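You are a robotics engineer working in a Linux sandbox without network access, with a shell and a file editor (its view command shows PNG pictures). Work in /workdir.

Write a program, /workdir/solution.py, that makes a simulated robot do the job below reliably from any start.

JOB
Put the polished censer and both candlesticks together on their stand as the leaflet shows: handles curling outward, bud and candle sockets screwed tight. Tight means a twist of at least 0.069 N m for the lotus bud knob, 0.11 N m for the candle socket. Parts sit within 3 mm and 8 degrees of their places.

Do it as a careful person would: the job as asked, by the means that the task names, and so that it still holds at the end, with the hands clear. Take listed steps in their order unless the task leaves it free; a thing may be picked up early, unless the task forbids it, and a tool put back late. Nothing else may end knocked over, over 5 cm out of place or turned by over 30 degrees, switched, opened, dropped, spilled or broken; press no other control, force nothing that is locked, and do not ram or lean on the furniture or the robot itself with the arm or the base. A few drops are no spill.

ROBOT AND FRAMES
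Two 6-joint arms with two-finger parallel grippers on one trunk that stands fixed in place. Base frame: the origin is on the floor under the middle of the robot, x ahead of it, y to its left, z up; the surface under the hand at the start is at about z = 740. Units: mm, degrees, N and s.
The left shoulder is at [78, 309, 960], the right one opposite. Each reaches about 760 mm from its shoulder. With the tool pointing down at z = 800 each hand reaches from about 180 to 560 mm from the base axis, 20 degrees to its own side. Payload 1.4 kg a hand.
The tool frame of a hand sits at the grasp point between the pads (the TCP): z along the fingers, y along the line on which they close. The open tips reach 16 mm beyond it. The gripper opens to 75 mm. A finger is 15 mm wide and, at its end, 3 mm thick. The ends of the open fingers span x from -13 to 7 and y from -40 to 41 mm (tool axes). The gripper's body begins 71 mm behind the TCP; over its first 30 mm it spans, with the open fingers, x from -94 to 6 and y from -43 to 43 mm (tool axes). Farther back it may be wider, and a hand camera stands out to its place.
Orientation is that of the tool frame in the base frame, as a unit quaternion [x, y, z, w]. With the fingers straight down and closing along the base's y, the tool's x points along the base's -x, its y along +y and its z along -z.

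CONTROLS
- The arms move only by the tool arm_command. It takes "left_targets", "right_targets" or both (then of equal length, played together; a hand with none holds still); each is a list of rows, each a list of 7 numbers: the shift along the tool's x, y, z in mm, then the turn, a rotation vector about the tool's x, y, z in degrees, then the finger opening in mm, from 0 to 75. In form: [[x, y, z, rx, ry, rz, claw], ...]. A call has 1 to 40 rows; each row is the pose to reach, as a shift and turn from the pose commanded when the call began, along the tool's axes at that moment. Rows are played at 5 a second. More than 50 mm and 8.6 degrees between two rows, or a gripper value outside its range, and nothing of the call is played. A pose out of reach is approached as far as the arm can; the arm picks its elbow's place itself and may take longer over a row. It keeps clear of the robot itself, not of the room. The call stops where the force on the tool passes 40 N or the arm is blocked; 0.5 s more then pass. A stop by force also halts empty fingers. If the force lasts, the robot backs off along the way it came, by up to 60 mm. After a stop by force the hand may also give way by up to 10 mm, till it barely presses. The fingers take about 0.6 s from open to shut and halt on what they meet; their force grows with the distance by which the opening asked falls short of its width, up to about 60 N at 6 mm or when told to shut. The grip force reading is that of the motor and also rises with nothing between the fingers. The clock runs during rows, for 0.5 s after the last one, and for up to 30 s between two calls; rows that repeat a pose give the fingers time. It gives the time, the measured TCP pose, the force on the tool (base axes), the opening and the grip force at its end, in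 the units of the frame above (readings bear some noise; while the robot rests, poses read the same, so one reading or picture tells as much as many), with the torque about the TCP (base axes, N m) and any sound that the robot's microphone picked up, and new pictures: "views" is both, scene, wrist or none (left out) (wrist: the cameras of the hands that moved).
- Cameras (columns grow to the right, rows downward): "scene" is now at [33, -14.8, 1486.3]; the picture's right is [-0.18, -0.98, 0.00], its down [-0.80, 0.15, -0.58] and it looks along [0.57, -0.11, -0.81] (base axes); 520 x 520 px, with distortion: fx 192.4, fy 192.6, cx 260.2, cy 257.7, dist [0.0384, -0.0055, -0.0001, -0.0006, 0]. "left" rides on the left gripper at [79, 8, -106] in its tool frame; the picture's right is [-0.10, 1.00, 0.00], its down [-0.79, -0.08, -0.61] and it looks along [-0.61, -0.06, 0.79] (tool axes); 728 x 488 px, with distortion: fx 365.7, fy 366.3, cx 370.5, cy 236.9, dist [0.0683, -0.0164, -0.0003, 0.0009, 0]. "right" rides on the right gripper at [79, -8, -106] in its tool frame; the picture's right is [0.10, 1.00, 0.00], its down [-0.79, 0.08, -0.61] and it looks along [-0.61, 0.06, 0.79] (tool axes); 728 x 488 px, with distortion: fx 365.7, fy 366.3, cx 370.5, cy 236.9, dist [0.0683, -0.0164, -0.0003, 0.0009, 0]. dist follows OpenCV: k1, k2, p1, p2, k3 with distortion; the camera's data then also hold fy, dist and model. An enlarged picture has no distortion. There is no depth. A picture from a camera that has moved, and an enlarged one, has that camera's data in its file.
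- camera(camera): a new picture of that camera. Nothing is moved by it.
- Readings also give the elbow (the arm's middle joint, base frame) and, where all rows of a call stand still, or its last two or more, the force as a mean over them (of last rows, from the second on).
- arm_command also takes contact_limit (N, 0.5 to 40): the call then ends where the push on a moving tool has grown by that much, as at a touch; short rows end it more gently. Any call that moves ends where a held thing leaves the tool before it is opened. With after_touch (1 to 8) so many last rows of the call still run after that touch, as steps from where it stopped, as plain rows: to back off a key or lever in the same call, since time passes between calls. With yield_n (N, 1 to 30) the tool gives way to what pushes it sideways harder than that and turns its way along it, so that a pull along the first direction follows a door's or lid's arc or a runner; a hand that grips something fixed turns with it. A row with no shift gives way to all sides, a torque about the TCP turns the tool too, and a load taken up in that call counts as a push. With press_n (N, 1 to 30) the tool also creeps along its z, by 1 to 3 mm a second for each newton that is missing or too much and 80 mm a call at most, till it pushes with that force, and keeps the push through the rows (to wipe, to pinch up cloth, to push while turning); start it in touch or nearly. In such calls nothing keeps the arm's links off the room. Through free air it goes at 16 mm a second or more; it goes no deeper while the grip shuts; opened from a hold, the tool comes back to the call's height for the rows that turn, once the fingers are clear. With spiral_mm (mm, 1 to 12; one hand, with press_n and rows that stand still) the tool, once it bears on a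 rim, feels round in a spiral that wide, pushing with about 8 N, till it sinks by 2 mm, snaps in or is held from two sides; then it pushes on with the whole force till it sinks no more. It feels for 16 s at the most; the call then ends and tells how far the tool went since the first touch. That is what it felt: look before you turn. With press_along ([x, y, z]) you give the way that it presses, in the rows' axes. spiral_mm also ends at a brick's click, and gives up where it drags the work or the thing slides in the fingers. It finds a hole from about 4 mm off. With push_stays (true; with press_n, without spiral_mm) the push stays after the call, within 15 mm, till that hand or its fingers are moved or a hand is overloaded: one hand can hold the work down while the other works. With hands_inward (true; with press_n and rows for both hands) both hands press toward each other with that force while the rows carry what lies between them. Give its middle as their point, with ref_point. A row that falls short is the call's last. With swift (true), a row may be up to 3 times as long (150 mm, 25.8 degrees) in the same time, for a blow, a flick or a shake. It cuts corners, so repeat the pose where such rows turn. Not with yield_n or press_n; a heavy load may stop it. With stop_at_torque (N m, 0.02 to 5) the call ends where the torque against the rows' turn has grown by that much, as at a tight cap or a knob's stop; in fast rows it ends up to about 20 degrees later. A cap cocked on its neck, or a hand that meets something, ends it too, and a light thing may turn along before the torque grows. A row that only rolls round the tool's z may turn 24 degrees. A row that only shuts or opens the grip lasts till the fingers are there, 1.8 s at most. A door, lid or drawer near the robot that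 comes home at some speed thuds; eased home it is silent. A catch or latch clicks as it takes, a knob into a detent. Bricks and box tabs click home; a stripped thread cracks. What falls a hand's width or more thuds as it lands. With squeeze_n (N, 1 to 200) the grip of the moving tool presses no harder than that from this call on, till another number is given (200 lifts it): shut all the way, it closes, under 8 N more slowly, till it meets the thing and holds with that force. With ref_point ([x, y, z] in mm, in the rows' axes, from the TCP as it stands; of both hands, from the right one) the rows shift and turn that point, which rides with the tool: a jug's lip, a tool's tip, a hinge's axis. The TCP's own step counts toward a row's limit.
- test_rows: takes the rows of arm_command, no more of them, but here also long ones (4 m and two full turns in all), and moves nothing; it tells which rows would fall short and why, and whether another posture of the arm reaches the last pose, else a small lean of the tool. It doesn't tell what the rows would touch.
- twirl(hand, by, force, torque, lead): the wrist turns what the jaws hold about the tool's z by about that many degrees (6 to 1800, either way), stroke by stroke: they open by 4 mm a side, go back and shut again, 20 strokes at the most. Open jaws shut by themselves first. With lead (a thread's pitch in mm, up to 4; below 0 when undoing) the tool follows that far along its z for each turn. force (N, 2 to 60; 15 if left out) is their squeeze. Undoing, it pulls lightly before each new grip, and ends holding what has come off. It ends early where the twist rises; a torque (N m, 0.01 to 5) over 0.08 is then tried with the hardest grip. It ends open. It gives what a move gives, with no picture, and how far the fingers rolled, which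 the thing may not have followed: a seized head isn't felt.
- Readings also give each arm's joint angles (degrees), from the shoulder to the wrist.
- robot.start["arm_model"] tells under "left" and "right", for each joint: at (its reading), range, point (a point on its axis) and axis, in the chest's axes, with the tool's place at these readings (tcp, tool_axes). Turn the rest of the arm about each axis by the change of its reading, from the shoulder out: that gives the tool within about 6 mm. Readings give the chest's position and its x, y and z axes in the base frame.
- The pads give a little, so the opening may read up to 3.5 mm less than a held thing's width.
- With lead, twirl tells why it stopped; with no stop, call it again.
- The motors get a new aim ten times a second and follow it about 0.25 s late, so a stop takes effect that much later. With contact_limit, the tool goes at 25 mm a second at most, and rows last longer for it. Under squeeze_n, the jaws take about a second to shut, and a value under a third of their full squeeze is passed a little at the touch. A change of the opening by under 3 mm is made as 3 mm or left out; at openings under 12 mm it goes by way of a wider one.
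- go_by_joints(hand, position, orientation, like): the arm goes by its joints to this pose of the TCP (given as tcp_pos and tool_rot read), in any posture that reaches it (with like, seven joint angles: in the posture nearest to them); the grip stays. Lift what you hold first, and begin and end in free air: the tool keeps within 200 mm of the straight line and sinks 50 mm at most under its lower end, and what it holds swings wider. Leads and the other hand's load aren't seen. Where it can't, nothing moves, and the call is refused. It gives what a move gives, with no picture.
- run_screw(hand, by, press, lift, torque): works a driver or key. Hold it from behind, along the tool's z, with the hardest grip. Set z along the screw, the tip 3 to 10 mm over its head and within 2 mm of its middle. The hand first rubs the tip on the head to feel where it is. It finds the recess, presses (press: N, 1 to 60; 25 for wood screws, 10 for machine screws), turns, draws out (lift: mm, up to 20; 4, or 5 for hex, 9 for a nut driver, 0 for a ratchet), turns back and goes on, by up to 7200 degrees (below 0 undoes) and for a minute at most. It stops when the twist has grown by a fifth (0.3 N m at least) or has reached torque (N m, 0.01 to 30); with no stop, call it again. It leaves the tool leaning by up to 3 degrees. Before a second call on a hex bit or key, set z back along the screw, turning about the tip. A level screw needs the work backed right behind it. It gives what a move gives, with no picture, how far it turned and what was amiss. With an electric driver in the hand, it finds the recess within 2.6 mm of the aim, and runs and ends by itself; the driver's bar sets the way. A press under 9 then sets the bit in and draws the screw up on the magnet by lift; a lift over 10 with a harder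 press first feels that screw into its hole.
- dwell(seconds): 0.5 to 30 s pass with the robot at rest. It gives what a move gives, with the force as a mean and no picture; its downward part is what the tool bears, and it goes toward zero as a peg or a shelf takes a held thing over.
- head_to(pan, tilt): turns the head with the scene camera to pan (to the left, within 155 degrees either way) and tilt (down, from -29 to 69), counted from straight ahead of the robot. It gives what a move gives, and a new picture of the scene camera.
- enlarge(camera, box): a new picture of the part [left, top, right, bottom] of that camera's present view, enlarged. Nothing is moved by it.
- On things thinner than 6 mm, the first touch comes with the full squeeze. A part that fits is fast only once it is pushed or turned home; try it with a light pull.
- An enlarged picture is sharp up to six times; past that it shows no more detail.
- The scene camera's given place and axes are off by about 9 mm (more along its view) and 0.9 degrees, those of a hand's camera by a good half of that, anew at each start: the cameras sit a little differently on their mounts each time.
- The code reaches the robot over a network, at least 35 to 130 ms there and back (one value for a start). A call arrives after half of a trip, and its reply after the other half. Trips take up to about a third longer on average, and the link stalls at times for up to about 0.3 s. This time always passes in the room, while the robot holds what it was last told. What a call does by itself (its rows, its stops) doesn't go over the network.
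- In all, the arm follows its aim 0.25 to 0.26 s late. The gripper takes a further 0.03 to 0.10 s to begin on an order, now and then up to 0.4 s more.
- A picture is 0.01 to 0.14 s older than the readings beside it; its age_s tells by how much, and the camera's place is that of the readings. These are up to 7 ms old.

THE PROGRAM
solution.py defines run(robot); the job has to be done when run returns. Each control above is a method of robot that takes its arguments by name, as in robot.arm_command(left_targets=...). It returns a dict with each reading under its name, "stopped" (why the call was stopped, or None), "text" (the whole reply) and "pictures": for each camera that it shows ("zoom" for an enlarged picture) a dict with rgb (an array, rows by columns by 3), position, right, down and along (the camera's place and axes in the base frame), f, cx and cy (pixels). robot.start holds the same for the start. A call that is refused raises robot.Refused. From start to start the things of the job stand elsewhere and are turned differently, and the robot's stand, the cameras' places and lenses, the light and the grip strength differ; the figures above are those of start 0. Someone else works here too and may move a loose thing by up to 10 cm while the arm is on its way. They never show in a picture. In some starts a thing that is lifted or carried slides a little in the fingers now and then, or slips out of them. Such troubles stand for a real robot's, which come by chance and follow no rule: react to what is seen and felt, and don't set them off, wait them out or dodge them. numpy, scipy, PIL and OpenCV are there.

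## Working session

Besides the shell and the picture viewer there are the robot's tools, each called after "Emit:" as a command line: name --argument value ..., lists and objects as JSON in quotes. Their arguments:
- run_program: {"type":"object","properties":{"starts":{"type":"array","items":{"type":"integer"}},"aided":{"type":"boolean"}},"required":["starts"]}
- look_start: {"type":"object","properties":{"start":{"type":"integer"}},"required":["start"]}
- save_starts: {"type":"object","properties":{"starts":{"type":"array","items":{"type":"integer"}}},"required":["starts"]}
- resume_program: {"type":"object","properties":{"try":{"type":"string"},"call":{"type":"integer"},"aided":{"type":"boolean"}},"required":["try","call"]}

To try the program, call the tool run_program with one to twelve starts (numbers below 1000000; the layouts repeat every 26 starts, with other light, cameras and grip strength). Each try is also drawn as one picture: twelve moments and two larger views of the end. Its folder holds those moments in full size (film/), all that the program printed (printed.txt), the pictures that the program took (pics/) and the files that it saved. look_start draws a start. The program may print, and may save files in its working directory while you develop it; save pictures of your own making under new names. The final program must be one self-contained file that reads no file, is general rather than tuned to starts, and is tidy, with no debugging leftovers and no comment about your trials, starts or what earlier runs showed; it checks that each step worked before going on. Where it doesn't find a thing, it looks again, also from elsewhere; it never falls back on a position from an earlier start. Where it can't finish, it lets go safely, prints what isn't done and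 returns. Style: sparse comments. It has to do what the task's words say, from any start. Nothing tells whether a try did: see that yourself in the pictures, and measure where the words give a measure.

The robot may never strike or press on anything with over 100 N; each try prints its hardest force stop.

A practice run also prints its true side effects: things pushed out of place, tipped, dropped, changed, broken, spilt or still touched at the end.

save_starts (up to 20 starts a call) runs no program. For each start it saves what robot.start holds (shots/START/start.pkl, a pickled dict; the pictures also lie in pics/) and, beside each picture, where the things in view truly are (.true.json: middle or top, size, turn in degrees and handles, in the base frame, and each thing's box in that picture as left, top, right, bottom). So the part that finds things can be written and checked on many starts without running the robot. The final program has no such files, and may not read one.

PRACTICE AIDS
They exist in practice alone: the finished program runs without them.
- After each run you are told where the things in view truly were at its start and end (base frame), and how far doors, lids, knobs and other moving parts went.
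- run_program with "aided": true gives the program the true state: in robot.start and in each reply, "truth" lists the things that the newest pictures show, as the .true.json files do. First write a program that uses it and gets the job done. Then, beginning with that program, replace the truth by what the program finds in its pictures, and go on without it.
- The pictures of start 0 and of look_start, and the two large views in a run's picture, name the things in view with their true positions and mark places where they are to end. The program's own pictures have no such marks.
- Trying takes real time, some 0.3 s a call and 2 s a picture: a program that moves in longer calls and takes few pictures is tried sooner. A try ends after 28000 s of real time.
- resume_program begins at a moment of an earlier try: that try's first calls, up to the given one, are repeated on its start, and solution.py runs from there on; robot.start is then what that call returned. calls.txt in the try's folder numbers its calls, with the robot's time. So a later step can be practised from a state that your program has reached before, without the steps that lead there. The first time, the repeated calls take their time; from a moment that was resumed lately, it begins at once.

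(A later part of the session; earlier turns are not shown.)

```bash
cd /workdir && cat src/e_world.py
```

```text
# ---------------------------------------------------------------- the work place

def finger_hull():
    z = np.r_[16, 14:-51:-4.]
    back = np.interp(z, [-50, -38, -13, 14, 16], [-95, -59, -29, -9.1, -4.6])
    front, outer = (np.interp(z, FINGER[:, 0], FINGER[:, i]) for i in (2, 4))
    grow = .06 * (16 - z)
    sides = np.full_like(z, 3.5), np.maximum(outer + 2 + grow, 4)
    return np.concatenate([np.c_[x, y, z] for x in (back - grow, (back + front) / 2, front + grow) for y in sides])


def box_hull(*spans):
    X = np.stack(np.meshgrid(*[np.linspace(a, b, int((b - a) / 22) + 2) for a, b in spans]), -1).reshape(-1, 3)
    return X[((X == X.min(0)) | (X == X.max(0))).any(1)]


FINGER_HULL = finger_hull()
HAND_HULL = np.r_[box_hull((-97, 8), (-50, 50), (-101, -71)), box_hull((-84, -4), (-40, 40), (-210, -120)),
                  box_hull((62, 95), (-22, 22), (-122, -92)), box_hull((10, 50), (-15, 15), (-130, -110))]


def clear_of_robot(hand, q, room):
    """Whether the hand keeps off the robot's pedestal, mast and shoulders."""
    x, y, z = np.moveaxis(apply(fk(hand, q), np.r_[HAND_HULL[::3], [(0, 40, 16), (0, -40, 16)]]), -1, 0)
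    shoulder = norm([x - 60, abs(y) - 300, np.maximum(z - 1000, 0)], axis=0)
    return (((x > 178 + room) | (z > 885 + room)) & (x > 30) & (shoulder > 105 + room)).all(-1)


class Relief:
    """The height of whatever stands on the table."""
    CELL, CORNER, SIZE = 2, np.array([-200, -1000]), np.array([700, 1000])

    def __init__(self, things):
        height = np.full(self.SIZE, TABLE, np.float32)
        for thing in things:
            X = apply(thing.T, thing.shape.skin)
            if thing.kind == 'leaflet':
                X = np.concatenate([X + d for d in product((-10, -6, 6, 10), (-10, -6, 6, 10), [10])])
            np.maximum.at(height, self.cells(X), X[:, 2])
        self.fine = cv2.dilate(height, np.ones((3, 3)))
        self.bare = cv2.erode(self.fine, np.ones((3, 3)))
        self.coarse = cv2.dilate(height, cv2.getStructuringElement(cv2.MORPH_ELLIPSE, (15, 15)))

    def cells(self, X):
        at = ((X[..., :2] - self.CORNER) / self.CELL).astype(np.int32).clip(0, self.SIZE - 1)
        return at[..., 0], at[..., 1]

    def above(self, X, height):
        return (X[..., 2] - height[self.cells(X)]).min(-1)

    def under_fingers(self, tools, gap, slack=False):
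        X = FINGER_HULL + np.multiply.outer(gap, [[0, .5, 0]])
        return self.above(apply(tools, np.concatenate([X, X * [1, -1, 1]], -2)), self.bare if slack else self.fine)

    def under_hand(self, tools):
        return self.above(apply(tools, HAND_HULL), self.coarse)


def parked(arm):
    return np.array([62. * arm.side, 0, 105, 70, 0, 0])


class Bench:
    """The things on the table, and the two arms that look at them and move among them."""

    def __init__(self, robot):
        self.robot, self.things, self.rng = robot, [], np.random.default_rng(0)
        self.arms = [Arm(robot, hand) for hand in SIDE]
        self.scene_error, self.top = None, None
        self.setbacks, self.lost_at = 0, np.array([450, 0, TABLE])

    def all(self, kind):
        return [t for t in self.things if t.kind == kind]

    def relief(self, without=()):
        return Relief([t for t in self.things if t not in without and all(t is not a.held for a in self.arms)])

    def on_top(self, X, border):
        return all(cv2.pointPolygonTest(self.top, (float(x), float(y)), True) > border for x, y in X[:, :2])

    def carry(self, thing, T):
        """Puts a thing at T, together with all that rests on it."""
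        change = T @ inv(thing.T)
        for other in self.things:
            if thing in other.chain():
                other.T = change @ other.T

    def missing(self, *kinds):
        return [kind for kind in kinds if len(self.all(kind)) < NEEDED[kind]]

    def forget(self, thing):
        self.lost_at = thing.centre
        self.things = [t for t in self.things if thing not in t.chain()]

    # ------------------------------------------------------------ moving

    def travel(self, arm, goal):
        """Goes to these joint angles over everything on the table."""
        for other in self.arms:
            if other is not arm and norm(other.q - parked(other)) > 10:
                self.swing(other, parked(other))
        self.swing(arm, goal)

    def swing(self, arm, goal):
        relief = self.relief()
        X = FINGER_HULL + [0, arm.gap / 2, 0]
        X = np.r_[X, X * [1, -1, 1], HAND_HULL]
        if arm.held:
            X = np.r_[X, apply(arm.grip, arm.held.shape.rough)]
        near = norm(between(arm.tool, arm.true(goal)) * [1, 1, 0, 2, 2, 2]) < 25
        for level in range(760, 1200, 15):
            via = []
            for q in arm.q, goal:
                rise = max(0, level - apply(arm.true(q), X)[:, 2].min())
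                high = arm.solve(shift(z=rise) @ arm.true(q))
                if margin(high) < 0 or high[2] < min(q[2], 30) - .1:
                    high = (q + np.array([0, -1, 0, 1, 0, 0]) * rise / 7).clip(LO + 2, HI - 2)
                via.append(high)
            if near or relief.above(apply(arm.true(np.linspace(*via, 60)), X), relief.coarse).min() > 22:
                break
        corners = np.array([arm.q, *via, goal])
        steps = between(arm.true(corners[:-1]), arm.true(corners[1:]))
        effort = np.max([norm(steps[:, :3], axis=1) / 32, norm(steps[:, 3:], axis=1) / 6.5,
                         abs(np.diff(corners, axis=0)).max(1) / 6.5], 0) * [1.6, 1, 1.6] + 1e-3
        at = np.r_[0, np.cumsum(effort)]
        n = int(at[-1]) + 4
        pace = np.cumsum(np.minimum(np.minimum(np.arange(n) + 1, n - np.arange(n)), 4) ** 1.5)
        arm.follow(np.array([np.interp(pace / pace[-1] * at[-1], at, joint) for joint in corners.T]).T)
        if abs(arm.q - goal).max() > 5:
            arm.sync()
            raise Trouble(f'the {arm.hand} arm did not get to its goal')

    def slide(self, arm, T, step=8):
        """Moves the tool along a straight line, slowing down at its end."""
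        start = arm.tool
        d = between(start, T)
        n = int(max(norm(d[:3]), 2 * norm(d[3:])) / step * 1.5) + 2
        path = arm.solve(np.array([nudge(start, d * u) for u in 1 - np.linspace(1, 0, n + 1)[1:] ** 1.6]))
        if margin(path).min() < 0:
            raise Trouble(f'the {arm.hand} arm cannot reach that far')
        arm.follow(path)

    def withdraw(self, arm, rise):
        try:
            self.slide(arm, shift(z=rise) @ arm.tool, 12)
        except Trouble:
            up = np.array([0, -1, 0, 1, 0, 0]) * rise / 7
            arm.follow(np.linspace(arm.q, (arm.q + up).clip(LO + 1, HI - 1), int(rise / 10) + 3)[1:])

    # ------------------------------------------------------------ looking

    def scene_view(self, pan=0, tilt_down=55):
        self.scene = self.robot.head_to(pan=pan, tilt=tilt_down)['pictures']['scene']
        whole = View(self.scene)
        u = whole.project(np.array([(x, y, TABLE) for x in (170, 930) for y in (-620, 620)]))
        lo, hi = np.maximum(u.min(0), 0), np.minimum(u.max(0), whole.size)
        cuts = [np.linspace(a, b, int((b - a) / whole.f / .5) + 2) for a, b in zip(lo, hi)]
        boxes_ = [[max(x0 - 3, 0), max(y0 - 3, 0), x1 + 3, y1 + 3] for (x0, x1), (y0, y1) in
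                  product(*[zip(c, c[1:]) for c in cuts])]
        return View(stitch([self.robot.enlarge(camera='scene', box=[min(int(v), 520) for v in box])['pictures']['zoom']
                            for box in boxes_]))

    def survey(self, pan=0):
        """Checks the known things with the scene camera and looks for the missing ones."""
        for arm in self.arms:
            if norm(arm.q - parked(arm)) > 10:
                self.swing(arm, parked(arm))
        view = self.scene_view(pan)
        given = view.T
        if self.scene_error is None:
            self.things = find(view, [])
            cov, scatter = spread([6, 6, 9, .9, .9, .9]), 15
        else:
            view.T, cov, scatter = given @ self.scene_error, spread([2, 2, 2, .2, .2, .2]), 2
        known = [t for t in self.things if t.kind != 'leaflet']
        for thing in known:
            thing.cov = None if thing.base else level_cov(scatter, 3)
        fit(view, known, self.all('leaflet'), cov, (8, 4, 3, 3))
        self.scene_error = inv(given) @ view.T
        for thing in known:
            if thing.seen > 30 and not (thing.home and thing.base) and not present(thing):
                self.follow_up(view, thing)
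        self.things += find(view, self.things)
        blue = cv2.morphologyEx(view.mask('table'), cv2.MORPH_OPEN, np.ones((25, 25)))
        corners = [view.on_level(u, TABLE)[:2] for u in cv2.convexHull(cv2.findNonZero(blue))[:, 0]]
        self.top = np.array(corners, np.float32)
        return view

    def follow_up(self, view, thing):
        """Forgets a thing that has gone, unless it is found nearby with its load."""
        group = [t for t in self.things if thing in t.chain()]
        others = [t for t in self.things if t not in group]
        if len(group) > 1:
            d = search(view, group, others, level_cov(45, 12), thing.centre, self.rng)
            self.carry(thing, nudge(thing.T, d, thing.centre))
            thing.cov = level_cov(5, 3)
            fit(view, group, others, reach=(10, 5, 3))
        if not present(thing):
            self.forget(thing)

    def look(self, arm, sought=None):
        """Takes a picture and fits the camera and the things to it; the sought thing may be farther off."""
        T, cov = arm.camera()
        view = View(self.robot.camera(camera=arm.hand)['pictures'][arm.hand], T)
        hand = arm.bodies()
        if arm.held:
            arm.held.T = arm.tool @ arm.grip
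            hand.append(arm.held)
        things = [t for t in self.things if t is not arm.held and t.kind != 'leaflet']
        for thing in things:
            thing.score = thing.seen = thing.contrast = 0
        things = [t for t in things if len(outline(view, t, [], 20, view.f * .1).u)]
        view.trusted = False
        if not things:
            return view
        ahead = np.array([T[:3, 3] + 200 * T[:3, 2]])
        J = pixel_rates(view, Outline(ahead[[0, 0]], None, np.eye(2), None, None), T[:3, 3])
        if np.sqrt(np.diag(J @ cov @ J.T).max()) > view.f / 70:
            view.T = nudge(T, -search(view, things, hand, cov, T[:3, 3], self.rng))
        before = {t: t.T for t in things}
        for thing in things:
            thing.cov = level_cov(*PLAY.get(thing.kind, (.25, 1)) if thing.base else (1.3, 1.2))
        for body in hand:
            body.T = view.T @ inv(T) @ body.T
        if sought in things and not sought.base:
            sought.cov = level_cov(2.5, 8 if sought.kind in FALLEN else 2)
            others = [t for t in things + hand if t is not sought]
            d = search(view, [sought], others, sought.cov, sought.centre, self.rng)
            sought.T = nudge(sought.T, d, sought.centre)
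        cov = fit(view, things, hand + self.all('leaflet'), cov, np.array([14, 8, 4, 2.5, 2]) * (view.f / 365) ** .8)
        view.trusted = sum(t.seen * (t.score + .25 * t.contrast - .47) for t in things) > 20
        for thing in things:
            if not (view.trusted and (thing.base or present(thing))):
                thing.T = before[thing]
        if view.trusted:
            arm.learn(view.T, cov[:6, :6])
        view.T = arm.tool @ arm.mount
        return view

    def look_aside(self, arm, base):
        """The scene camera's picture of a base and of the hand over it, fitted to that base."""
        pic = self.scene
        u = cv2.projectPoints(apply(inv(camera_pose(pic) @ self.scene_error), base.centre[None]), np.zeros(3), np.zeros(3),
                              np.array([[pic['f'], 0, pic['cx']], [0, pic['fy'], pic['cy']], [0, 0, 1]]),
                              np.array(pic['dist']))[0].ravel().clip(40, 480)
        view = View(self.robot.enlarge(camera='scene', box=[int(v) for v in (*u - 40, *u + 40)])['pictures']['zoom'])
        view.T = view.T @ self.scene_error
        group = [t for t in self.things if t.chain()[-1] is base.chain()[-1]]
        for thing in group:
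            thing.cov = level_cov(*PLAY[thing.kind]) if thing.base and thing.kind in PLAY else None
        others = [t for t in self.things if t not in group] + arm.bodies() + arm.links()
        fit(view, group, others, spread([3, 3, 3, .25, .25, .25]), (10, 5, 3, 2))
        return view

    def look_at_held(self, arm, views):
        """Fits the held thing to the pictures; it may have slid in the fingers."""
        thing, tool = arm.held, arm.tool
        others = [t for t in self.things if t is not thing] + arm.bodies()
        pivot = np.eye(6)
        pivot[:3, 3:] = np.radians(np.cross(apply(tool, arm.grip[:3, 3]) - apply(tool, PAD), np.eye(3)))

        def fitted(x, z, pitch, sigma):
            body = Body(thing.shape, tool @ shift(*PAD + (x, 0, z)) @ ry(pitch) @ shift(*-PAD) @ arm.gripped)
            body.cov, body.worth, body.scores = pivot @ spread(sigma, tool) @ pivot.T, 0, []
            for view in views:
                px = (view.f / view.local(body.centre)[2] / 2.6) ** .5
                body.cov = fit(view, [body], others + arm.links() * (view is not views[-1]),
                               reach=np.array([14, 8, 4, 2, 1]) * px + 1)[6:, 6:]
                body.worth += body.seen * (body.score - .3)
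                body.scores += [body.score] * bool(body.seen > 60)
            return body

        best = fitted(0, 0, 0, (.9, .4, .9, .7, 1.5, .7))
        starts = SLIDES[:1 if min(best.scores, default=1) > .5 else None]
        slid = max((fitted(*start, (2.5, .4, 2.5, 1, 6, 1)) for start in starts), key=lambda body: body.worth)
        note('fits', best.worth, np.round(best.scores, 2), between(tool @ arm.gripped, best.T).round(1), slid.worth, np.round(slid.scores, 2), between(tool @ arm.gripped, slid.T).round(1))
        if slid.worth > 1.25 * best.worth + 12:
            best, arm.gripped = slid, inv(tool) @ slid.T
        thing.T, arm.grip = best.T, inv(tool) @ best.T
        return max(best.scores, default=1) > .3

    def calibrate(self, arm):
        """Looks at the table from several postures till the arm's errors are known."""
        centre = np.median([t.centre for t in self.things], 0) - ROOT[arm.hand][:3, 3]
        toward, mounted, good = np.degrees(np.arctan2(centre[1], centre[0])), False, 0
        relief = self.relief()
        for swing, reach, height, heading, lean in ((0, 240, 940, 0, 0), (12, 330, 910, -35, 8), (-8, 330, 900, 40, 8),
                                                    (5, 400, 890, 0, 22), (25, 260, 920, -20, 0),
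                                                    (-20, 260, 930, 20, -5), (0, 200, 980, 0, -8)):
            T = shift(*ROOT[arm.hand][:2, 3]) @ rz(toward + swing * arm.side) @ shift(reach, 0, height)
            T = T @ rz(heading * arm.side) @ ry(180 - lean)
            if margin(arm.solve(T)) > 2 and min(relief.under_fingers(T, 75), relief.under_hand(T)) > 40:
                self.travel(arm, arm.solve(T))
                if not mounted:
                    mounted = arm.fit_mount(self.robot.enlarge(camera=arm.hand, box=[170, 130, 560, 390])['pictures']['zoom'])
                good += mounted and self.look(arm).trusted
                if good == 4:
                    break
        if good < 2:
            raise Trouble(f'the {arm.hand} arm could not be calibrated')

    def hunt(self, kind):
        """Looks over the table with the hands' cameras till no thing of this kind is missing."""
        spots = sorted(product((300, 470, 640), range(-400, 401, 200)), key=lambda spot: norm(spot - self.lost_at[:2]))
        for i, (x, y) in enumerate([self.lost_at[:2]] * 4 + spots):
            arm = self.arms[i % 2 if i < 4 else int(y < 0)]
            toward, relief = np.degrees(np.arctan2(y - 300 * arm.side, x - 60)), self.relief()
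            for lean, far in product((-25, -10, 5, 20)[::1 if i < 2 else -1], (290, 350)):
                camera = rz(toward + self.rng.uniform(-40, 40)) @ ry(180 - lean) @ arm.mount
                T = shift(x, y, TABLE) @ shift(*-camera[:3, 3]) @ camera @ shift(0, .25 * far, -far) @ inv(arm.mount)
                if (margin(arm.solve(T)) > 4 and clear_of_robot(arm.hand, arm.solve(T), 15)
                        and min(relief.under_fingers(T, 75), relief.under_hand(T)) > 40):
                    arm.opening = 75
                    self.travel(arm, arm.solve(T))
                    self.things += find(self.look(arm), self.things, arm.bodies())
                    break
            if not self.missing(kind):
                return
        raise Trouble(f'a {kind} cannot be found')


PAD = np.array([-2.5, 0, 9])
SLIDES = list(product((0, -5, 5), (0, 6), (0, -12, 12)))
PLAY = {'plinth': (.3, .6), 'bowl': (.5, 1.2), 'lid': (.4, 1), 'foot': (.45, 1), 'handle': (.6, 3)}


def present(thing):
    return thing.score + .5 * thing.contrast > .55
```

```bash
cd /workdir && cat src/f_plan.py
```

```text
# ---------------------------------------------------------------- choosing grasps

# For each part: how low the fingertips reach on it, and its width for each heading of the hand.
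GRASPS = {'stand': (20.3, {-90: 52, 90: 52}), 'plinth': (15.5, {0: 48, 90: 66}),
          'bowl': (58.5, dict.fromkeys(range(0, 180, 15), 54)), 'lid': (7, {0: 56}), 'bud': (3.5, {0: 20}),
          'handle': (22, {0: 6, 180: 6}), 'foot': (42, {0: 6}), 'stem': (22, {0: 24}), 'dish': (3.5, {0: 56}),
          'socket': (8, {0: 22})}
WALL = shift(62.5)
KEEP_OFF = dict(foot=85, bowl=75, block=75, leaflet=0)
FINGERTIP = np.array([(6.1, 0, 14), (3.8, 0, 16), (-4.6, 0, 16), (-9.1, 0, 14)])
ROLLING = ROUND & set(FALLEN)
SPARE, STOPOVER = 14, 5


def symmetries(kind, step=15):
    return rz(np.arange(0, 360, step if kind in ROUND else 360 if kind == 'handle' else 180))


@cache
def grasps(kind):
    """Tool poses in the part's frame, by grasp and symmetric copy, and each grasp's width."""
    floor, widths = GRASPS[kind]
    found = []
    leans = range(-135, 140, 5) if kind in ROLLING else range(-10 if kind == 'stand' else -35, 55, 5)
    for heading, lean in product(widths, leans):
        G = ry(180 - lean) @ shift(*-PAD)
        tip, way = apply(G, FINGERTIP), np.sign(lean) * (kind in ROLLING and abs(lean) > 25)
        back = way * max((way * tip[:, 0]).max() - 7.3, 0)
        G = rz(heading) @ shift(-back, 0, floor - tip[:, 2].min()) @ G
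        found.append((WALL @ G if kind == 'stand' else G, widths[heading]))
    for a, b in product((0, 5, 10), (90, -90)) if kind in SCREWED else ():
        found.append((shift(*SHAPES[kind].mid) @ rz(a) @ rx(b) @ shift(*-PAD - (1, 0, 2.5)), SHAPES[kind].hi[2]))
    return symmetries(kind) @ np.array([G for G, _ in found])[:, None], np.array([width for _, width in found])


def lean_of(tools):
    return np.degrees(np.arctan2(-tools[..., 2, 0], -tools[..., 2, 2]))


def steep(tools, slack):
    return (tools[..., 2, 2] < -.6 + .04 * slack) & (abs(tools[..., 2, 1]) < .3 + .05 * slack)


def tool_costs(arm, tools, width, relief, rise, slack=False):
    """How awkward each tool pose is to reach from above; infinite where it cannot be done.

    Plans keep a reserve, which slack frees once the part is in the hand.
    """
    costs = np.full(tools.shape[:-2], np.inf)
    at = np.nonzero(steep(tools, slack))
    T, width = tools[at], np.broadcast_to(width, costs.shape)[at]
    q = arm.solve(np.array([T, shift(z=rise) @ T]))
    room, bend = margin(q).min(0), np.nan_to_num(q[..., 2]).min(0) - KINK
    ok = (room > 5 - 3 * slack) & (bend > 16 - 6 * slack)
    T, q, width, at = T[ok], q[0, ok], width[ok], tuple(i[ok] for i in at)
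    cost = ((np.maximum(14 - room[ok], 0) / 6) ** 2 + (np.maximum(50 - bend[ok], 0) / 18) ** 2 + (q[:, 4] / 50) ** 2
            + (q[:, 5] / 110) ** 2 + ((lean_of(T) - 12) / 30) ** 2 + (T[:, 2, 1] / .2) ** 2)
    for i in np.array_split(np.arange(len(T)), 1 + len(T) // 1000) if len(T) else ():
        shut, opened, wide = (relief.under_fingers(T[i], gap, slack) for gap in
                              (width[i], np.minimum(width[i] + SPARE, 75), width[i] + SPARE + 10))
        hand = relief.under_hand(T[i])
        clear = (np.minimum(shut, opened) > 1.5 - 1.5 * slack) & (hand > 8 - 4 * slack)
        clear &= clear_of_robot(arm.hand, q[i], 10 - 10 * slack)
        cost[i] += np.where(clear, (np.maximum(25 - hand, 0) / 12) ** 2 + 2 * (wide < 1.5), np.inf)
    costs[at] = cost
    return costs


def headroom(kind, T):
    """How far above its grasp the hand is clear of a part."""
    return 25 if (tilt(T) > 45).any() else SHAPES[kind].hi[2] - GRASPS[kind][0] + 16


def site_costs(bench, kind, T, relief, rise=None):
    """Costs of a part at T, or at each of several like poses, by arm, grasp and copy."""
    G, widths = grasps(kind)
    tools, rise = T[..., None, None, :, :] @ G, rise or headroom(kind, T)
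    costs = np.stack([tool_costs(arm, tools, widths[:, None], relief, rise) for arm in bench.arms], -3)
    return costs + .4 * bench.setbacks * bench.rng.random(costs.shape[-3:])


def for_turning(costs):
    """Costs of the copies of a grasp as the middle of a stroke."""
    return np.mean([np.roll(costs, k, -1) for k in range(-2, 3)], 0)


def free_places(bench, kind, relief, barred, lying):
    """Poses in which a part could be set down on the table."""
    shape, places = SHAPES[kind], []
    radius = norm(shape.corners[:, :2], axis=1).max() + 12
    disc = radius * np.array([(0, 0, 0)] + [(r * np.cos(a), r * np.sin(a), 0) for r in (.5, 1) for a in np.arange(12) * .52])
    for x, y in product(np.arange(150, 600, 30), np.arange(-540, 541, 30)):
        X = disc + (x, y, TABLE)
        if relief.above(X, relief.coarse) > -1 and bench.on_top(X[:1], radius + 45) and not barred(kind, X[0]):
            places.append(shift(x, y))
    ways = rz(np.arange(0, 360, 30)) @ FALLEN[kind][0] if lying else rz([0] if kind in ROUND else np.arange(0, 180, 30))
    poses = [resting(kind, P @ R @ shift(*-shape.mid)) for P in places for R in ways]
    return np.array([poses[i] for i in bench.rng.permutation(len(poses))[:160]]).reshape(-1, 4, 4)


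def landings(arm, kind, grip, width, places, relief, slack=False):
    """Tool poses that set a held part down, by place, spin and slant, with their costs.

    A small part may be let go a little aslant, and any part a little above the table.
    """
    slants = np.arange(-15, 16, 5) if kind in ROLLING else np.zeros(1)
    tools = (places[:, None] @ symmetries(kind) @ inv(grip) @ shift(*PAD))[:, :, None] @ ry(slants) @ shift(*-PAD)
    costs = np.full(tools.shape[:3], np.inf)
    at = np.nonzero(steep(tools, slack))
    low = apply(tools[at] @ grip, SHAPES[kind].corners[::3])[..., 2].min(-1)
    lift = (low + 2.5 - apply(tools[at], FINGERTIP)[..., 2].min(-1)).clip(0, 3)
    tools[at] = shift(z=TABLE - low + lift) @ tools[at]
    costs[at] = tool_costs(arm, tools[at], width, relief, 25, slack) + .3 * (slants[at[2]] / 5) ** 2 + .2 * lift
    return tools, costs


def seat_costs(bench, kind, seat):
    costs = site_costs(bench, kind, seat.pose, bench.relief(), seat.depth + 25)
    if kind in SCREWED:
        costs = np.where(grasps(kind)[0][..., 2, 2] < -.72, for_turning(costs), np.inf)
    return 2 * costs.min(-1)


def near(stands):
    """A test of whether a part is in the way of a stand at one of these poses."""
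    def barred(kind, X):
        local = abs(apply(inv(stands), X[None])[..., 0, :2])
        return (local < SHAPES['stand'].hi[:2] + KEEP_OFF.get(kind, 55)).all(-1).any()
    return barred


Move = namedtuple('Move', 'cost arm tool width places onward', defaults=(None, None))


def route(bench, thing, goal, barred, stopover=True):
    """The first move of the best way to take a part to a goal, given as costs by arm and grasp.

    Without a goal, any free place on the table will do, upright if possible.
    """
    kind, relief = thing.kind, bench.relief([thing])
    start = site_costs(bench, kind, thing.T, relief)
    G, widths = grasps(kind)
    take = start.min(-1)

    def move(a, g, cost, *stop):
        return Move(take[a, g] + cost, bench.arms[a], G[g, start[a, g].argmin()], widths[g], *stop)

    total = take + (np.inf if goal is None else goal)
    a, g = np.unravel_index(total.argmin(), total.shape)
    best = move(a, g, np.inf if goal is None else goal[a, g])
    if best.cost < STOPOVER + 2 or not stopover:
        return best
    if kind == 'handle':
        seats = [s for s in handle_stations(bench.things) if occupant(bench.things, s) in (None, thing)]
        there = site_costs(bench, kind, np.array([s.pose for s in seats]).reshape(-1, 4, 4), relief).min(-1)
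        onward = STOPOVER + (there + goal).min((1, 2))
        hops = STOPOVER + (there[:, None] + there).min((2, 3))
        for _ in range(2):
            onward = np.minimum(onward, (hops + onward).min(1, initial=np.inf))
        for seat, costs in zip(seats, there + onward[:, None, None]):
            a, g = np.unravel_index((take + costs).argmin(), take.shape)
            best = min(best, move(a, g, costs[a, g], seat), key=lambda m: m.cost)
        return best
    for lying in (False, True)[:1 + (kind in ROLLING)]:
        if best.cost < 2 * STOPOVER + 5 and lying:
            break
        places = free_places(bench, kind, relief, barred, lying)
        there = site_costs(bench, kind, places, relief).min(-1)
        if lying:
            upright = abs(abs(G[:, 0, 2, 2]) - np.cos(np.radians(45))) < .05
            onward = 2 * STOPOVER + 4 + np.where(upright & (G[:, 0, 2, 2] < 0), there, np.inf).min((1, 2))
        else:
            onward = STOPOVER + (there + (0 if goal is None else goal)).min((1, 2))
        onward += norm(places[:, :2, 3] - thing.T[:2, 3], axis=1) / 250
        places, onward = (x[np.argsort(onward)[:60]] for x in (places, onward))
        for a, g in zip(*np.nonzero(take < best.cost - onward.min(initial=np.inf))):
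            costs = landings(bench.arms[a], kind, inv(G[g, 0]), widths[g], places, relief)[1].min((1, 2)) + onward
            best = min(best, move(a, g, costs.min(), places, onward), key=lambda m: m.cost)
    return best


def next_move(bench, kind):
    """The part of this kind to take next, its move and the seat that it is meant for."""
    barred = near(np.array([t.T for t in bench.all('stand')]))
    for seat in open_seats(bench.things, kind):
        goal = seat_costs(bench, kind, seat)
        loose = [t for t in bench.all(kind) if not t.home and occupant(bench.things, seat) in (None, t)]
        for stopover in False, True:
            moves = {t: route(bench, t, goal, barred, stopover) for t in loose}
            thing = min(moves, key=lambda t: moves[t].cost, default=None)
            if thing and moves[thing].cost < (np.inf if stopover else STOPOVER + 2):
                return thing, moves[thing], seat
    raise Trouble(f'no {kind} is within reach')


def rehearse(bench):
    """The cost of the hardest step, were the set built with the stand where it is."""
    trial, worst = copy(bench), 0
    trial.things = [t for t in bench.things if t.home or t.kind in ('block', 'leaflet', 'handle')]
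    for kind in STEPS:
        while seats := open_seats(trial.things, kind):
            seat = seats[0]
            cost = seat_costs(trial, kind, seat).min()
            if kind == 'handle' and any(not t.home for t in trial.all(kind)):
                try:
                    thing, move, seat = next_move(trial, kind)
                except Trouble:
                    return np.inf
                trial.things.remove(thing)
                cost = move.cost - 2 * STOPOVER
            part, worst = Thing(kind, seat.pose), max(worst, cost)
            part.base, part.home = seat.base, True
            trial.things.append(part)
    return worst


def stand_move(bench):
    """The next move toward a place for the stand at which each handle goes straight into its ear."""
    stand = bench.all('stand')[0]
    start = site_costs(bench, 'stand', stand.T, bench.relief([stand]))
    if np.isinf(start.min()):
        raise Trouble('the stand cannot be gripped')
    fixed = Relief([t for t in bench.things if t.kind in ('block', 'leaflet') or t.base])
    grid = product(range(340, 540, 20), range(-160, 161, 20), range(0, 180, 12))
    places = np.array([shift(x, y, TABLE) @ rz(a) for x, y, a in grid])
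    plan = stand.shape.rough * [1.1, 1.35, 0]
    places = places[[bench.on_top(apply(T, stand.shape.corners[:4]), 25)
                     and fixed.above(apply(T, plan), fixed.coarse) > -1 for T in places]]

    def costs(kind, T, rise=None):
        return site_costs(bench, kind, places @ T, fixed, rise).min(-1)

    take = np.min([site_costs(bench, 'handle', t.T, bench.relief([t])).min(-1) for t in bench.all('handle')], 0)
    total = sum((take.clip(0, 30) + 2 * costs('handle', shift(z=34) @ T, 60)).min((1, 2)) for T in STEPS['handle'][1])
    far = np.maximum(norm((places - stand.T)[:, :2, 3], axis=1) / 45, abs(wrap(yaw(places) - yaw(stand.T), 180)) / 27)
    total += 4 * (far > 1) + .2 * far
    for thing in loose_parts(bench):
        total += [3 * near(T)(thing.kind, thing.centre) for T in places]
    total = total[:, None, None] + start.min(-1) + costs('stand', np.eye(4))
    best = np.argsort(total.min((1, 2)))[:80]
    places, total = places[best], total[best]
    total += sum(costs('foot', shift(z=95) @ T, 30).min((1, 2)) for T in STEPS['foot'][1])[:, None, None]
    if np.isinf(total.min(initial=np.inf)):
        raise Trouble('there is no better place for the stand')
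    i, a, g = np.unravel_index(total.argmin(), total.shape)
    blocking = [t for t in loose_parts(bench) if near(places[i])(t.kind, t.centre)]
    if blocking:
        return clear_away(bench, blocking, near(np.array([stand.T, places[i]])))
    G, widths = grasps('stand')
    return stand, Move(total.min(), bench.arms[a], G[g, start[a, g].argmin()], widths[g], places[[i]], 0), None


def loose_parts(bench):
    return [t for t in bench.things if t.kind in STEPS and not t.base]


def clear_away(bench, things, barred):
    moves = {t: route(bench, t, None, barred) for t in things}
    thing = min(moves, key=lambda t: moves[t].cost)
    if np.isinf(moves[thing].cost):
        raise Trouble(f'the {thing.kind} is in the way')
    return thing, moves[thing], None


def with_room(bench, plan, *details):
    """The planned move or, where a loose part hinders it, the move that clears this part away."""
    try:
        return plan(bench, *details)
    except Trouble:
        by_stand = near(np.array([t.T for t in bench.all('stand')]))
        for thing in loose_parts(bench):
            trial = copy(bench)
            trial.things = [t for t in bench.things if t is not thing]
            with suppress(Trouble):
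                spot = plan(trial, *details)[0].centre
                return clear_away(bench, [thing], lambda kind, X: by_stand(kind, X) or norm(X - spot) < 190)
        raise
```

```bash
cd /workdir && cat src/g_job.py src/h_run.py
```

```text
# ---------------------------------------------------------------- handling parts

# The most that the wrist's own friction takes from a stroke, in N m.
FREE_TWIST = .3


def expect(bench, arm, thing, view):
    """Makes sure that the picture shows the thing where it should be, or else looks for it afresh."""
    if not (view.trusted and (present(thing) or thing.base and thing.kind in SCREWED)):
        bench.forget(thing)
        bench.things += find(view, bench.things, arm.bodies())
        raise Trouble(f'the {thing.kind} is not where it was')


def grip(bench, thing, move):
    arm, kind = move.arm, thing.kind
    rise = headroom(kind, thing.T)

    def grasp(sought=None):
        expect(bench, arm, thing, bench.look(arm, sought))
        return thing.T @ move.tool

    arm.opening = min(move.width + SPARE, 75)
    bench.travel(arm, arm.solve(shift(z=rise) @ thing.T @ move.tool))
    bench.slide(arm, shift(z=7) @ grasp(thing))
    T = grasp()
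    arm.line_up(T @ shift(*PAD), shift(*PAD), 1, 2)
    arm.lower(T, np.eye(4))
    T = grasp()
    arm.fingers(0, 200)
    note('picked', kind, between(T, arm.tool), arm.gap, move.width)
    if not -5 < arm.gap - move.width < 4.5:
        bench.forget(thing)
        raise Trouble(f'the {kind} is not between the fingers')
    pad = apply(inv(T) @ arm.tool, PAD) - PAD
    arm.grip = arm.gripped = shift(-pad[0], 0, -pad[2]) @ inv(move.tool)


def lift(bench, arm, thing):
    arm.held, thing.base = thing, None
    bench.withdraw(arm, 30)
    check_held(bench, arm, [bench.look(arm)])


def check_held(bench, arm, views):
    if arm.gap < 2 or not bench.look_at_held(arm, views):
        raise Trouble(f'the {arm.held.kind} has left the fingers')


def release(bench, arm, rise):
    arm.held = None
    arm.rest(2)
    arm.fingers(arm.gap + SPARE)
    bench.withdraw(arm, rise)


def best_turn(bench, arm, T, rise, turning=False):
    """The symmetric copy of the held part's goal pose that suits the arm best."""
    thing = arm.held
    poses = T @ symmetries(thing.kind)
    costs = tool_costs(arm, poses @ inv(arm.grip), arm.gap, bench.relief(), rise, True)
    costs = for_turning(costs) if turning else costs
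    if np.isinf(costs.min()):
        raise Trouble(f'the {thing.kind} cannot be put there as it is held')
    return poses[costs.argmin()]


def insert(bench, arm, seat):
    """Brings the held part over its seat, lines it up and lowers it till it sits."""
    thing, base, depth = arm.held, seat.base, seat.depth
    place = inv(base.T) @ best_turn(bench, arm, seat.pose, depth + 25, thing.kind in SCREWED)

    def goal(height):
        return shift(z=height) @ base.T @ place

    def measure():
        view = bench.look(arm)
        if not (view.trusted and any(present(t) for t in bench.things if t.chain()[-1] is base.chain()[-1])):
            raise Trouble(f'the {base.kind} is not where it was')
        check_held(bench, arm, [bench.look_aside(arm, base), view])

    def off(height):
        return between(goal(height), arm.tool @ arm.grip)

    bench.travel(arm, arm.solve(goal(depth + 25) @ inv(arm.grip)))
    measure()
    for attempt in range(5):
        bench.slide(arm, goal(depth + 6) @ inv(arm.grip), 5)
        for _ in range(3):
            measure()
            note('over', off(depth))
            before = arm.tool @ arm.grip
            arm.line_up(goal(depth), arm.grip, .35, 5 if thing.kind in ROUND else .4)
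            if norm(between(before, arm.tool @ arm.grip)[:3]) < 1.5:
                break
        note('trimmed', arm.solve_by([1, 3, 4], goal(depth), arm.grip) - arm.q)
        arm.lower(goal(depth - 4), arm.grip)
        note('entry', off(depth))
        measure()
        note('entry', off(depth))
        if off(depth)[2] < -2:
            if thing.kind in SCREWED:
                break
            bench.slide(arm, goal(-2) @ inv(arm.grip), 4)
            arm.lower(goal(-3), arm.grip, 1)
            note('seated', off(0))
            if off(0)[2] < 2:
                break
        bench.slide(arm, goal(depth + 20) @ inv(arm.grip))
    else:
        raise Trouble(f'the {thing.kind} does not go in')
    thing.T, thing.base = goal(0), base


def screw(bench, arm, thing):
    """Turns the gripped part home in strokes, pressing down so that its base takes up the twist."""
    arm.held, width = None, arm.gap
    angles = np.arange(-78, 79, 7.8)
    tools = thing.T @ shift(z=1) @ rz(angles) @ inv(arm.grip)
    blocked = np.isinf(tool_costs(arm, tools, width, bench.relief([thing]), 6, True))
    first, last = angles[blocked & (angles < -1)].max(initial=-99), angles[blocked & (angles > 1)].min(initial=99)
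    angles, tools = (x[(angles > first) & (angles < last)] for x in (angles, tools))
    if np.ptp(angles) < 30:
        raise Trouble(f'there is no room to turn the {thing.kind}')
    back = arm.solve(tools)
    push = min(20, 68 / norm(between(fk(arm.hand, arm.q), fk(arm.hand, arm.q + arm.pushing(arm.q)))[:3]))
    arm.follow(arm.solve(shift(z=3) @ tools[angles < 1][::-1]), 3)
    twists = []
    while len(twists) * np.ptp(angles) < 3000:
        arm.fingers(width + SPARE + 2)
        arm.follow(np.r_[back, back[-1:]])
        arm.fingers(0)
        if abs(arm.gap - width) > 3:
            bench.forget(thing)
            raise Trouble(f'the {thing.kind} has come off its thread')
        stroke = np.r_[back[[-1, -1]], back[::-1], back[:1]]
        arm.follow(stroke, np.minimum(np.arange(1, len(stroke) + 1) / 3, 1) * push)
        twists.append(arm.twist((back[0] - back[1]) / 7.8, push))
        thing.turned += np.ptp(angles)
        note('twist', len(twists), round(thing.turned), push, twists[-1], arm.reply[arm.hand + '_torque'][2], arm.reply[arm.hand + '_force'][2], between(tools[0], arm.tool)[:3].round(1))
        arm.follow(np.array([arm.q] * 4), np.array([2, 1, 0, 0]) * push / 3)
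        gained = np.array(twists[-2:]) - min(np.median(twists), FREE_TWIST)
        if thing.turned > 1000 and len(gained) == 2 and gained.min() > .07 and gained.mean() > .11:
            return
    raise Trouble(f'the {thing.kind} does not come tight')


def set_down(bench, arm, places, onward=0):
    """Sets the held part down at the best of these places."""
    thing = arm.held
    tools, costs = landings(arm, thing.kind, arm.grip, arm.gap, places, bench.relief(), True)
    costs += np.reshape(onward, (-1, 1, 1))
    if np.isinf(costs.min(initial=np.inf)):
        raise Trouble(f'the {thing.kind} cannot be set down as it is held')
    i, j, k = np.unravel_index(costs.argmin(), costs.shape)
    T = tools[i, j, k]
    bench.travel(arm, arm.solve(shift(z=25) @ T))
    bench.look(arm)
    bench.slide(arm, shift(z=5) @ T, 6)
    arm.lower(shift(z=-1.5) @ T, np.eye(4))
    note('set down', between(T, arm.tool), k, costs.min(), places[i][:3, 3])
    centre = apply(arm.tool @ arm.grip, thing.shape.mid * [1, 1, .5])
    thing.T = shift(*(centre - apply(places[i], thing.shape.mid * [1, 1, .5]))[:2]) @ places[i]
    release(bench, arm, headroom(thing.kind, thing.T))


def put_away(bench, arm):
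    """Puts the held part where it stands safely."""
    kind, relief = arm.held.kind, bench.relief()
    if kind == 'handle':
        seats = [s for s in handle_stations(bench.things) if occupant(bench.things, s) is None]
        costs = [tool_costs(arm, s.pose[None] @ inv(arm.grip), arm.gap, relief, 37, True)[0] for s in seats]
        if min(costs, default=np.inf) < np.inf:
            with suppress(Trouble):
                insert(bench, arm, seats[np.argmin(costs)])
                return release(bench, arm, 50)
    barred = near(np.array([t.T for t in bench.all('stand') if t is not arm.held]).reshape(-1, 4, 4))
    for lying in [False] * (kind != 'handle') + [True] * (kind in FALLEN):
        with suppress(Trouble):
            places = free_places(bench, kind, relief, barred, lying)
            return set_down(bench, arm, places, norm(places[:, :2, 3] - arm.tool[:2, 3], axis=1) / 100)


def carry_out(bench, thing, move, seat):
    arm, kind = move.arm, thing.kind
    note('bring', kind, arm.hand, move.cost, thing.centre, move.places is not None)
    on_thread = kind in SCREWED and thing.base
    grip(bench, thing, move)
    if not on_thread:
        lift(bench, arm, thing)
        if move.places is not None and kind != 'handle':
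            return set_down(bench, arm, move.places, move.onward)
        insert(bench, arm, move.places or seat)
    if kind in SCREWED:
        screw(bench, arm, thing)
    thing.home = move.places is None
    release(bench, arm, headroom(kind, thing.T))
    expect(bench, arm, thing, v := bench.look(arm))
    note('DONE', kind, thing.score, thing.contrast, height_of(bench, v, thing, arm), truth_of(kind))
# ---------------------------------------------------------------- the job

HARD = 6


def unfinished(bench):
    """The kinds of part that are not yet in place, in the leaflet's order."""
    return [kind for kind in STEPS if sum(t.home for t in bench.all(kind)) < NEEDED[kind]]


def let_go(bench, arm):
    """Leaves the hand open, empty and raised."""
    thing = arm.held
    if thing:
        arm.rest(4)
        if arm.gap > 2:
            with suppress(Trouble):
                bench.withdraw(arm, 30)
                put_away(bench, arm)
        if arm.held:
            thing.T = arm.tool @ arm.grip
            bench.forget(thing)
    if arm.opening == 0:
        release(bench, arm, 40)


def advance(bench, kind):
    """Makes the next move toward having the parts of this kind in place."""
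    for absent in bench.missing('stand', 'block', *STEPS):
        if absent in ('stand', kind) or not bench.setbacks and kind == 'plinth':
            bench.hunt(absent)
    if kind == 'plinth' and rehearse(bench) > HARD:
        carry_out(bench, *with_room(bench, stand_move))
    else:
        carry_out(bench, *with_room(bench, next_move, kind))


def assemble(bench, last=None):
    moves, record = 0, 0
    while unfinished(bench) and unfinished(bench)[0] != last and bench.setbacks < 8 and moves < 25:
        moves += 1
        try:
            advance(bench, unfinished(bench)[0])
        except Trouble as why:
            print(why)
            note('TROUBLE', why, truth_of(unfinished(bench)[0]))
            bench.setbacks += 1
            with suppress(Trouble):
                for arm in bench.arms:
                    let_go(bench, arm)
                bench.survey()
        if sum(t.home for t in bench.things) > record:
            moves, record, bench.setbacks = 0, sum(t.home for t in bench.things), 0
```

```bash
cd /workdir && cat build.py dev/hooks.py dev/x1.py dev/x4.py dev/ed.py dev/ins.py dev/layouts.py dev/t_stand.py mont.py; ls; ls shots | head -30
```

```text
import glob,sys
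def source(): return '\n\n'.join(open(f).read() for f in sorted(glob.glob('/workdir/src/*.py')))
if __name__=='__main__':
    s=source();open('/workdir/dev/sol.py','w').write(s)
    if sys.argv[1:]==['final']: open('/workdir/solution.py','w').write(s)
    elif sys.argv[1:]: open('/workdir/solution.py','w').write(s+'\n\n'+open('/workdir/dev/hooks.py').read()+'\n\n'+open(f'/workdir/dev/{sys.argv[1]}.py').read())
# ---- dev hooks
import sys,pickle,time,os
sys.path.insert(0,'/workdir/dev')
from PIL import Image
np.set_printoptions(precision=2,suppress=True,linewidth=200)
class _Rec:
    def __init__(s,robot): s._r=robot;s.start=robot.start;s.Refused=robot.Refused;s.n=0;s.last=robot.start;s.truth=robot.start.get('truth');s.t=0
    def __getattr__(s,name):
        def f(**k):
            r=getattr(s._r,name)(**k);s.n+=1;s.last=r;s.t=r.get('time',s.t)
            if r.get('truth'): s.truth=r['truth']
            for l in r['text'].split('\n'):
                if any(w in l.lower() for w in('sound','heard','click','thud','crack','short','slid')): note('TEXT',l[:200])
            return r
        return f
_R=None;_log=open('log.txt','w',buffering=1)
def note(*a):
    print(f'[{_R.n} {_R.t:.0f}s c{time.process_time():.0f}]',*[f'{x:.2f}' if isinstance(x,float) else x for x in a],file=_log)
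def _kind(t): return {'knob':'bud'}.get(t['name'].split()[-1],t['name'].split()[-1])
def truth_of(kind): return [(t['centre'],t['yaw'],t['tilt']) for t in _R.truth or () if _kind(t)==kind]
def _overlay(view,bodies,others,name):
    im=view.rgb.copy()
    for b in bodies:
        l=outline(view,b,[*bodies,*others],1500)
        for p in l.u[::2]: cv2.circle(im,tuple(int(v) for v in np.round(p*16)),7,(255,0,255),-1,cv2.LINE_AA,4)
    Image.fromarray(im).save(name,quality=90)
_look=Bench.look
def _look2(self,arm,focus=None):
    T0=arm.tool;v=_look(self,arm,focus);seen=[t for t in self.things if t.seen>0 and t is not arm.held and t.kind!='leaflet']
    note('look',arm.hand,v.trusted,'d',between(T0,arm.tool).round(1),' '.join(f'{t.kind[:4]}{t.score:.2f}/{t.contrast:.1f}' for t in seen if t.seen>150))
    _overlay(v,seen,arm.bodies()+([arm.held] if arm.held else []),f'o{_R.n:04d}.jpg')
    return v
Bench.look=_look2
_held=Bench.look_at_held
def _held2(self,arm,views):
    g=arm.grip
    pickle.dump(dict(views=[dict(rgb=v.rgb,f=v.f,c=v.c,T=v.T) for v in views],things=[(t.kind,t.T) for t in self.things if t is not arm.held],kind=arm.held.kind,tool=arm.tool,q=arm.q,gap=arm.gap,grip=arm.gripped,hand=arm.hand,truth=_R.truth),open(f'held{_R.n:04d}.pkl','wb')) if _DUMP else 0
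    ok=_held(self,arm,views);t=arm.held
    note('held',t.kind,f'- seen 0 gap {arm.gap} d',between(g,arm.grip).round(2))
    for v,c in zip(views[::-1],'oa'): _overlay(v,[x for x in self.things if (x.seen>0 or x is t) and x.kind!='leaflet'],arm.bodies()+arm.links()*(c=='a'),f'{c}{_R.n:04d}.jpg')
    return ok
_DUMP=False
Bench.look_at_held=_held2
def record(robot):
    global _R
    _R=_Rec(robot);return _R
def save_state(bench,name):
    ts=bench.things
    d=dict(n=_R.n,things=[(t.kind,t.T,ts.index(t.base) if t.base else None,{k:v for k,v in vars(t).items() if k in('home','turned')}) for t in ts],
           arms=[{k:(ts.index(v) if isinstance(v,Thing) else v) for k,v in vars(a).items() if k not in('robot','reply')} for a in bench.arms],
           bench={k:v for k,v in vars(bench).items() if k not in('robot','things','arms')})
    pickle.dump(d,open(f'state_{name}.pkl','wb'));note('STATE',name)
def load_state(robot,path):
    d=pickle.load(open(path,'rb'));_R.n=d['n'];b=Bench.__new__(Bench);vars(b).update(d['bench']);b.robot=robot
    b.things=[Thing(k,T) for k,T,_,_ in d['things']]
    for t,(_,_,i,x) in zip(b.things,d['things']): t.base=None if i is None else b.things[i];vars(t).update(x)
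    b.arms=[]
    for x in d['arms']:
        a=Arm.__new__(Arm);vars(a).update(x);a.robot=robot;a.held=None if a.held is None else b.things[a.held];b.arms.append(a)
    return b
_play=Arm.play;_pl=open('plays.pkl','wb')
def _play2(self,aims,**k):
    q0,a0=self.q,self.aim
    try: _play(self,aims,**k)
    finally:
        pickle.dump(dict(n=_R.n,hand=self.hand,q0=q0,a0=a0,aims=np.array(aims),q=self.q,held=self.held and self.held.kind,grip=self.grip,by=[sys._getframe(i).f_code.co_name for i in(1,2,3)],tag=getattr(self,'tag',None),force=self.reply[self.hand+'_force'],torque=self.reply[self.hand+'_torque'],gap=self.gap),_pl);_pl.flush()
Arm.play=_play2

_survey=Bench.survey
def _survey2(self,*a,**k):
    before=list(self.things);v=_survey(self,*a,**k);_overlay(v,self.things,[],f's{_R.n:04d}.jpg')
    note('survey gone',[(t.kind,round(t.score,2),round(t.contrast,2)) for t in before if t not in self.things],'new',[t.kind[:4] for t in self.things if t not in before],'missing',list((NEEDED-Counter(t.kind for t in self.things)).elements()))
    return v
Bench.survey=_survey2

def height_of(bench,view,thing,arm):
    b=Body(thing.shape,thing.T,spread([.5,.5,3,1,1,1]));fit(view,[b],[t for t in bench.things if t is not thing]+arm.bodies(),reach=(10,6,3,2))
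    return f'dz {(b.T-thing.T)[2,3]:.2f} sc {b.score:.2f}'
def run(robot):
    robot=record(robot);B=Bench(robot)
    for a in B.arms: B.swing(a,parked(a));a.sync()
    v=B.survey()
    for a in B.arms: B.calibrate(a);note(a.hand,a.errors)
    save_state(B,'cal');note('rehearse',rehearse(B))
    for kind,nxt in zip(list(STEPS),list(STEPS)[1:]+[None]):
        assemble(B,nxt)
        save_state(B,kind)
        if kind in unfinished(B): note('GAVE UP',kind);break
_DUMP=True
def run(robot):
    robot=record(robot)
    import glob
    # pick the state whose arm readings match
    best=None
    for f in glob.glob('/workdir/runs/034_start*/state_bud.pkl'):
        d=pickle.load(open(f,'rb'));a=Arm(robot,'left');b=Arm(robot,'right');e=norm(d['arms'][0]['q']-a.q)+norm(d['arms'][1]['q']-b.q)
        if best is None or e<best[0]: best=e,f
    B=load_state(robot,best[1]);note(best)
    B.scene=robot.camera(camera='scene')['pictures']['scene']
    for a in B.arms: a.gripped=None
    try:
        while 'handle' in unfinished(B): advance(B,'handle')
    except Trouble as e: note('TROUBLE',e,truth_of('handle'))
def sub(p,old,new):
    p='/workdir/'+p;s=open(p).read();assert s.count(old)==1,(p,old,s.count(old));open(p,'w').write(s.replace(old,new))
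def cut(p,a,b,new):
    p='/workdir/'+p;s=open(p).read();i=s.index(a);j=s.index(b,i) if b else len(s);open(p,'w').write(s[:i]+new+s[j:])
A,S,V,D,W,P,J,H=['src/'+f+'.py' for f in 'a_base b_shapes c_vision d_arm e_world f_plan g_job h_run'.split()];K='dev/hooks.py'
import sys,re
# condensed insertion attempts of one kind
kind=sys.argv[1]
for d in sys.argv[2:]:
    on=False;print('==',d);ent=[]
    for l in open(f'/workdir/runs/{d}/log.txt'):
        n=l.split()[0][1:];b=l.split(']',1)[1].strip()
        if b.startswith('bring'):
            on=b.split()[1]==kind
            if on: print('\n',n,b[:24],end=' :')
        if not on: continue
        v=lambda:[float(x) for x in re.findall(r'\[([^\[\]]*)\]',b)[0].split()]
        if b.startswith('held'):
            x=v()
            if max(map(abs,x[:3]))>1 or abs(x[4])>2.5: print(f' G({x[0]:.1f},{x[2]:.1f},{x[4]:.0f}|{b.split()[4]})',end='')
        if b.startswith('entry'):
            ent.append(v()[2])
            if len(ent)==2: print(f' e{ent[0]:.1f}/{ent[1]:.1f}',end='');ent=[]
        if b.startswith('seated'): print(f' s{v()[2]:.1f}',end='')
        if b.startswith('DONE'): print(' DONE',end='')
        if b.startswith('TROUBLE'): print(' T:'+b[12:35],end='')
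    print()
from sol import *
from dbg import *
import types,glob,json
def bench_of(s):
    st=pickle.load(open(f'/workdir/shots/{s}/start.pkl','rb'));B=Bench(types.SimpleNamespace(start=st))
    tr=[]
    for f in sorted(glob.glob(f'/workdir/shots/{s}/pics/*.true.json')):
        d=json.load(open(f));d=d if isinstance(d,list) else d.get('things',d)
        for t in d:
            if not any(t['name']==u['name'] and norm(np.subtract(t['centre'],u['centre']))<3 for u in tr): tr.append(t)
    for t in tr:
        k=kind_of(t)
        if k not in SHAPES: continue
        R=rz(t['yaw'])
        if k in('bud','socket'): R=rz(t['yaw']+180)@FALLEN[k][0]
        T=shift(*t['centre'])@R@shift(*-SHAPES[k].mid)
        B.things.append(Thing(k,resting(k,T,750 if k=='handle' else TABLE)))
    return B
if __name__=='__main__':
  for s in range(16):
    B=bench_of(s);st=B.all('stand')[0];msg=''
    for t in B.things:
        if t.kind in GRASPS:
            c=site_costs(B,t.kind,t.T,B.relief([t])).min()
            if c>5: msg+=f' {t.kind}{t.centre[:2].round()}:{c:.0f}'
    print(s,'stand',st.centre[:2],round(yaw(st.T)),'missing',list((NEEDED-Counter(t.kind for t in B.things)).elements()),msg)
import sys;sys.path.insert(0,'/workdir/dev')
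from layouts import *
for s in map(int,sys.argv[1:]):
    B=bench_of(s);B.top=np.array([(215,-600),(900,-600),(900,600),(215,600)],np.float32);st=B.all('stand')[0]
    if not B.all('block'):
        a,b=B.all('handle');B.things.append(Thing('block',shift(*(a.T+b.T)[:2,3]/2,TABLE)@rz(yaw(a.T)+90)))
    for h in B.all('handle'): h.base=B.all('block')[0]
    t0=time.time();msg=f'{s} {st.centre[:2].round()} {yaw(st.T):.0f}'
    for i in range(5):
        c=rehearse(B);msg+=f' | rehearse {c:.1f}'
        if c<=6: break
        try:
            t,m,_=with_room(B,stand_move);P=m.places[np.argmin(m.onward)] if t is not st else m.places[0]
            msg+=f' {t.kind}-> {P[:2,3].round()} {yaw(P):.0f} {m.arm.hand} {m.cost:.1f}';t.T=P
        except Trouble as e: msg+=str(e);break
    print(msg,f'{time.time()-t0:.0f}s')
import sys
from PIL import Image
def mont(files, out, cols=2, scale=1.0):
    ims=[Image.open(f).convert('RGB') for f in files]
    ims=[i.resize((int(i.width*scale),int(i.height*scale)),Image.LANCZOS) for i in ims]
    w=max(i.width for i in ims);h=max(i.height for i in ims)
    rows=(len(ims)+cols-1)//cols
    M=Image.new('RGB',(w*cols,h*rows))
    for k,i in enumerate(ims): M.paste(i,((k%cols)*w,(k//cols)*h))
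    M.save(out)
if __name__=='__main__':
    mont(sys.argv[4:],sys.argv[1],int(sys.argv[2]),float(sys.argv[3]))
build.py
dev
mont.py
pics
runs
shots
solution.py
src
start0
v
0
1
10
11
12
13
14
15
2
3
4
5
6
7
8
9
```

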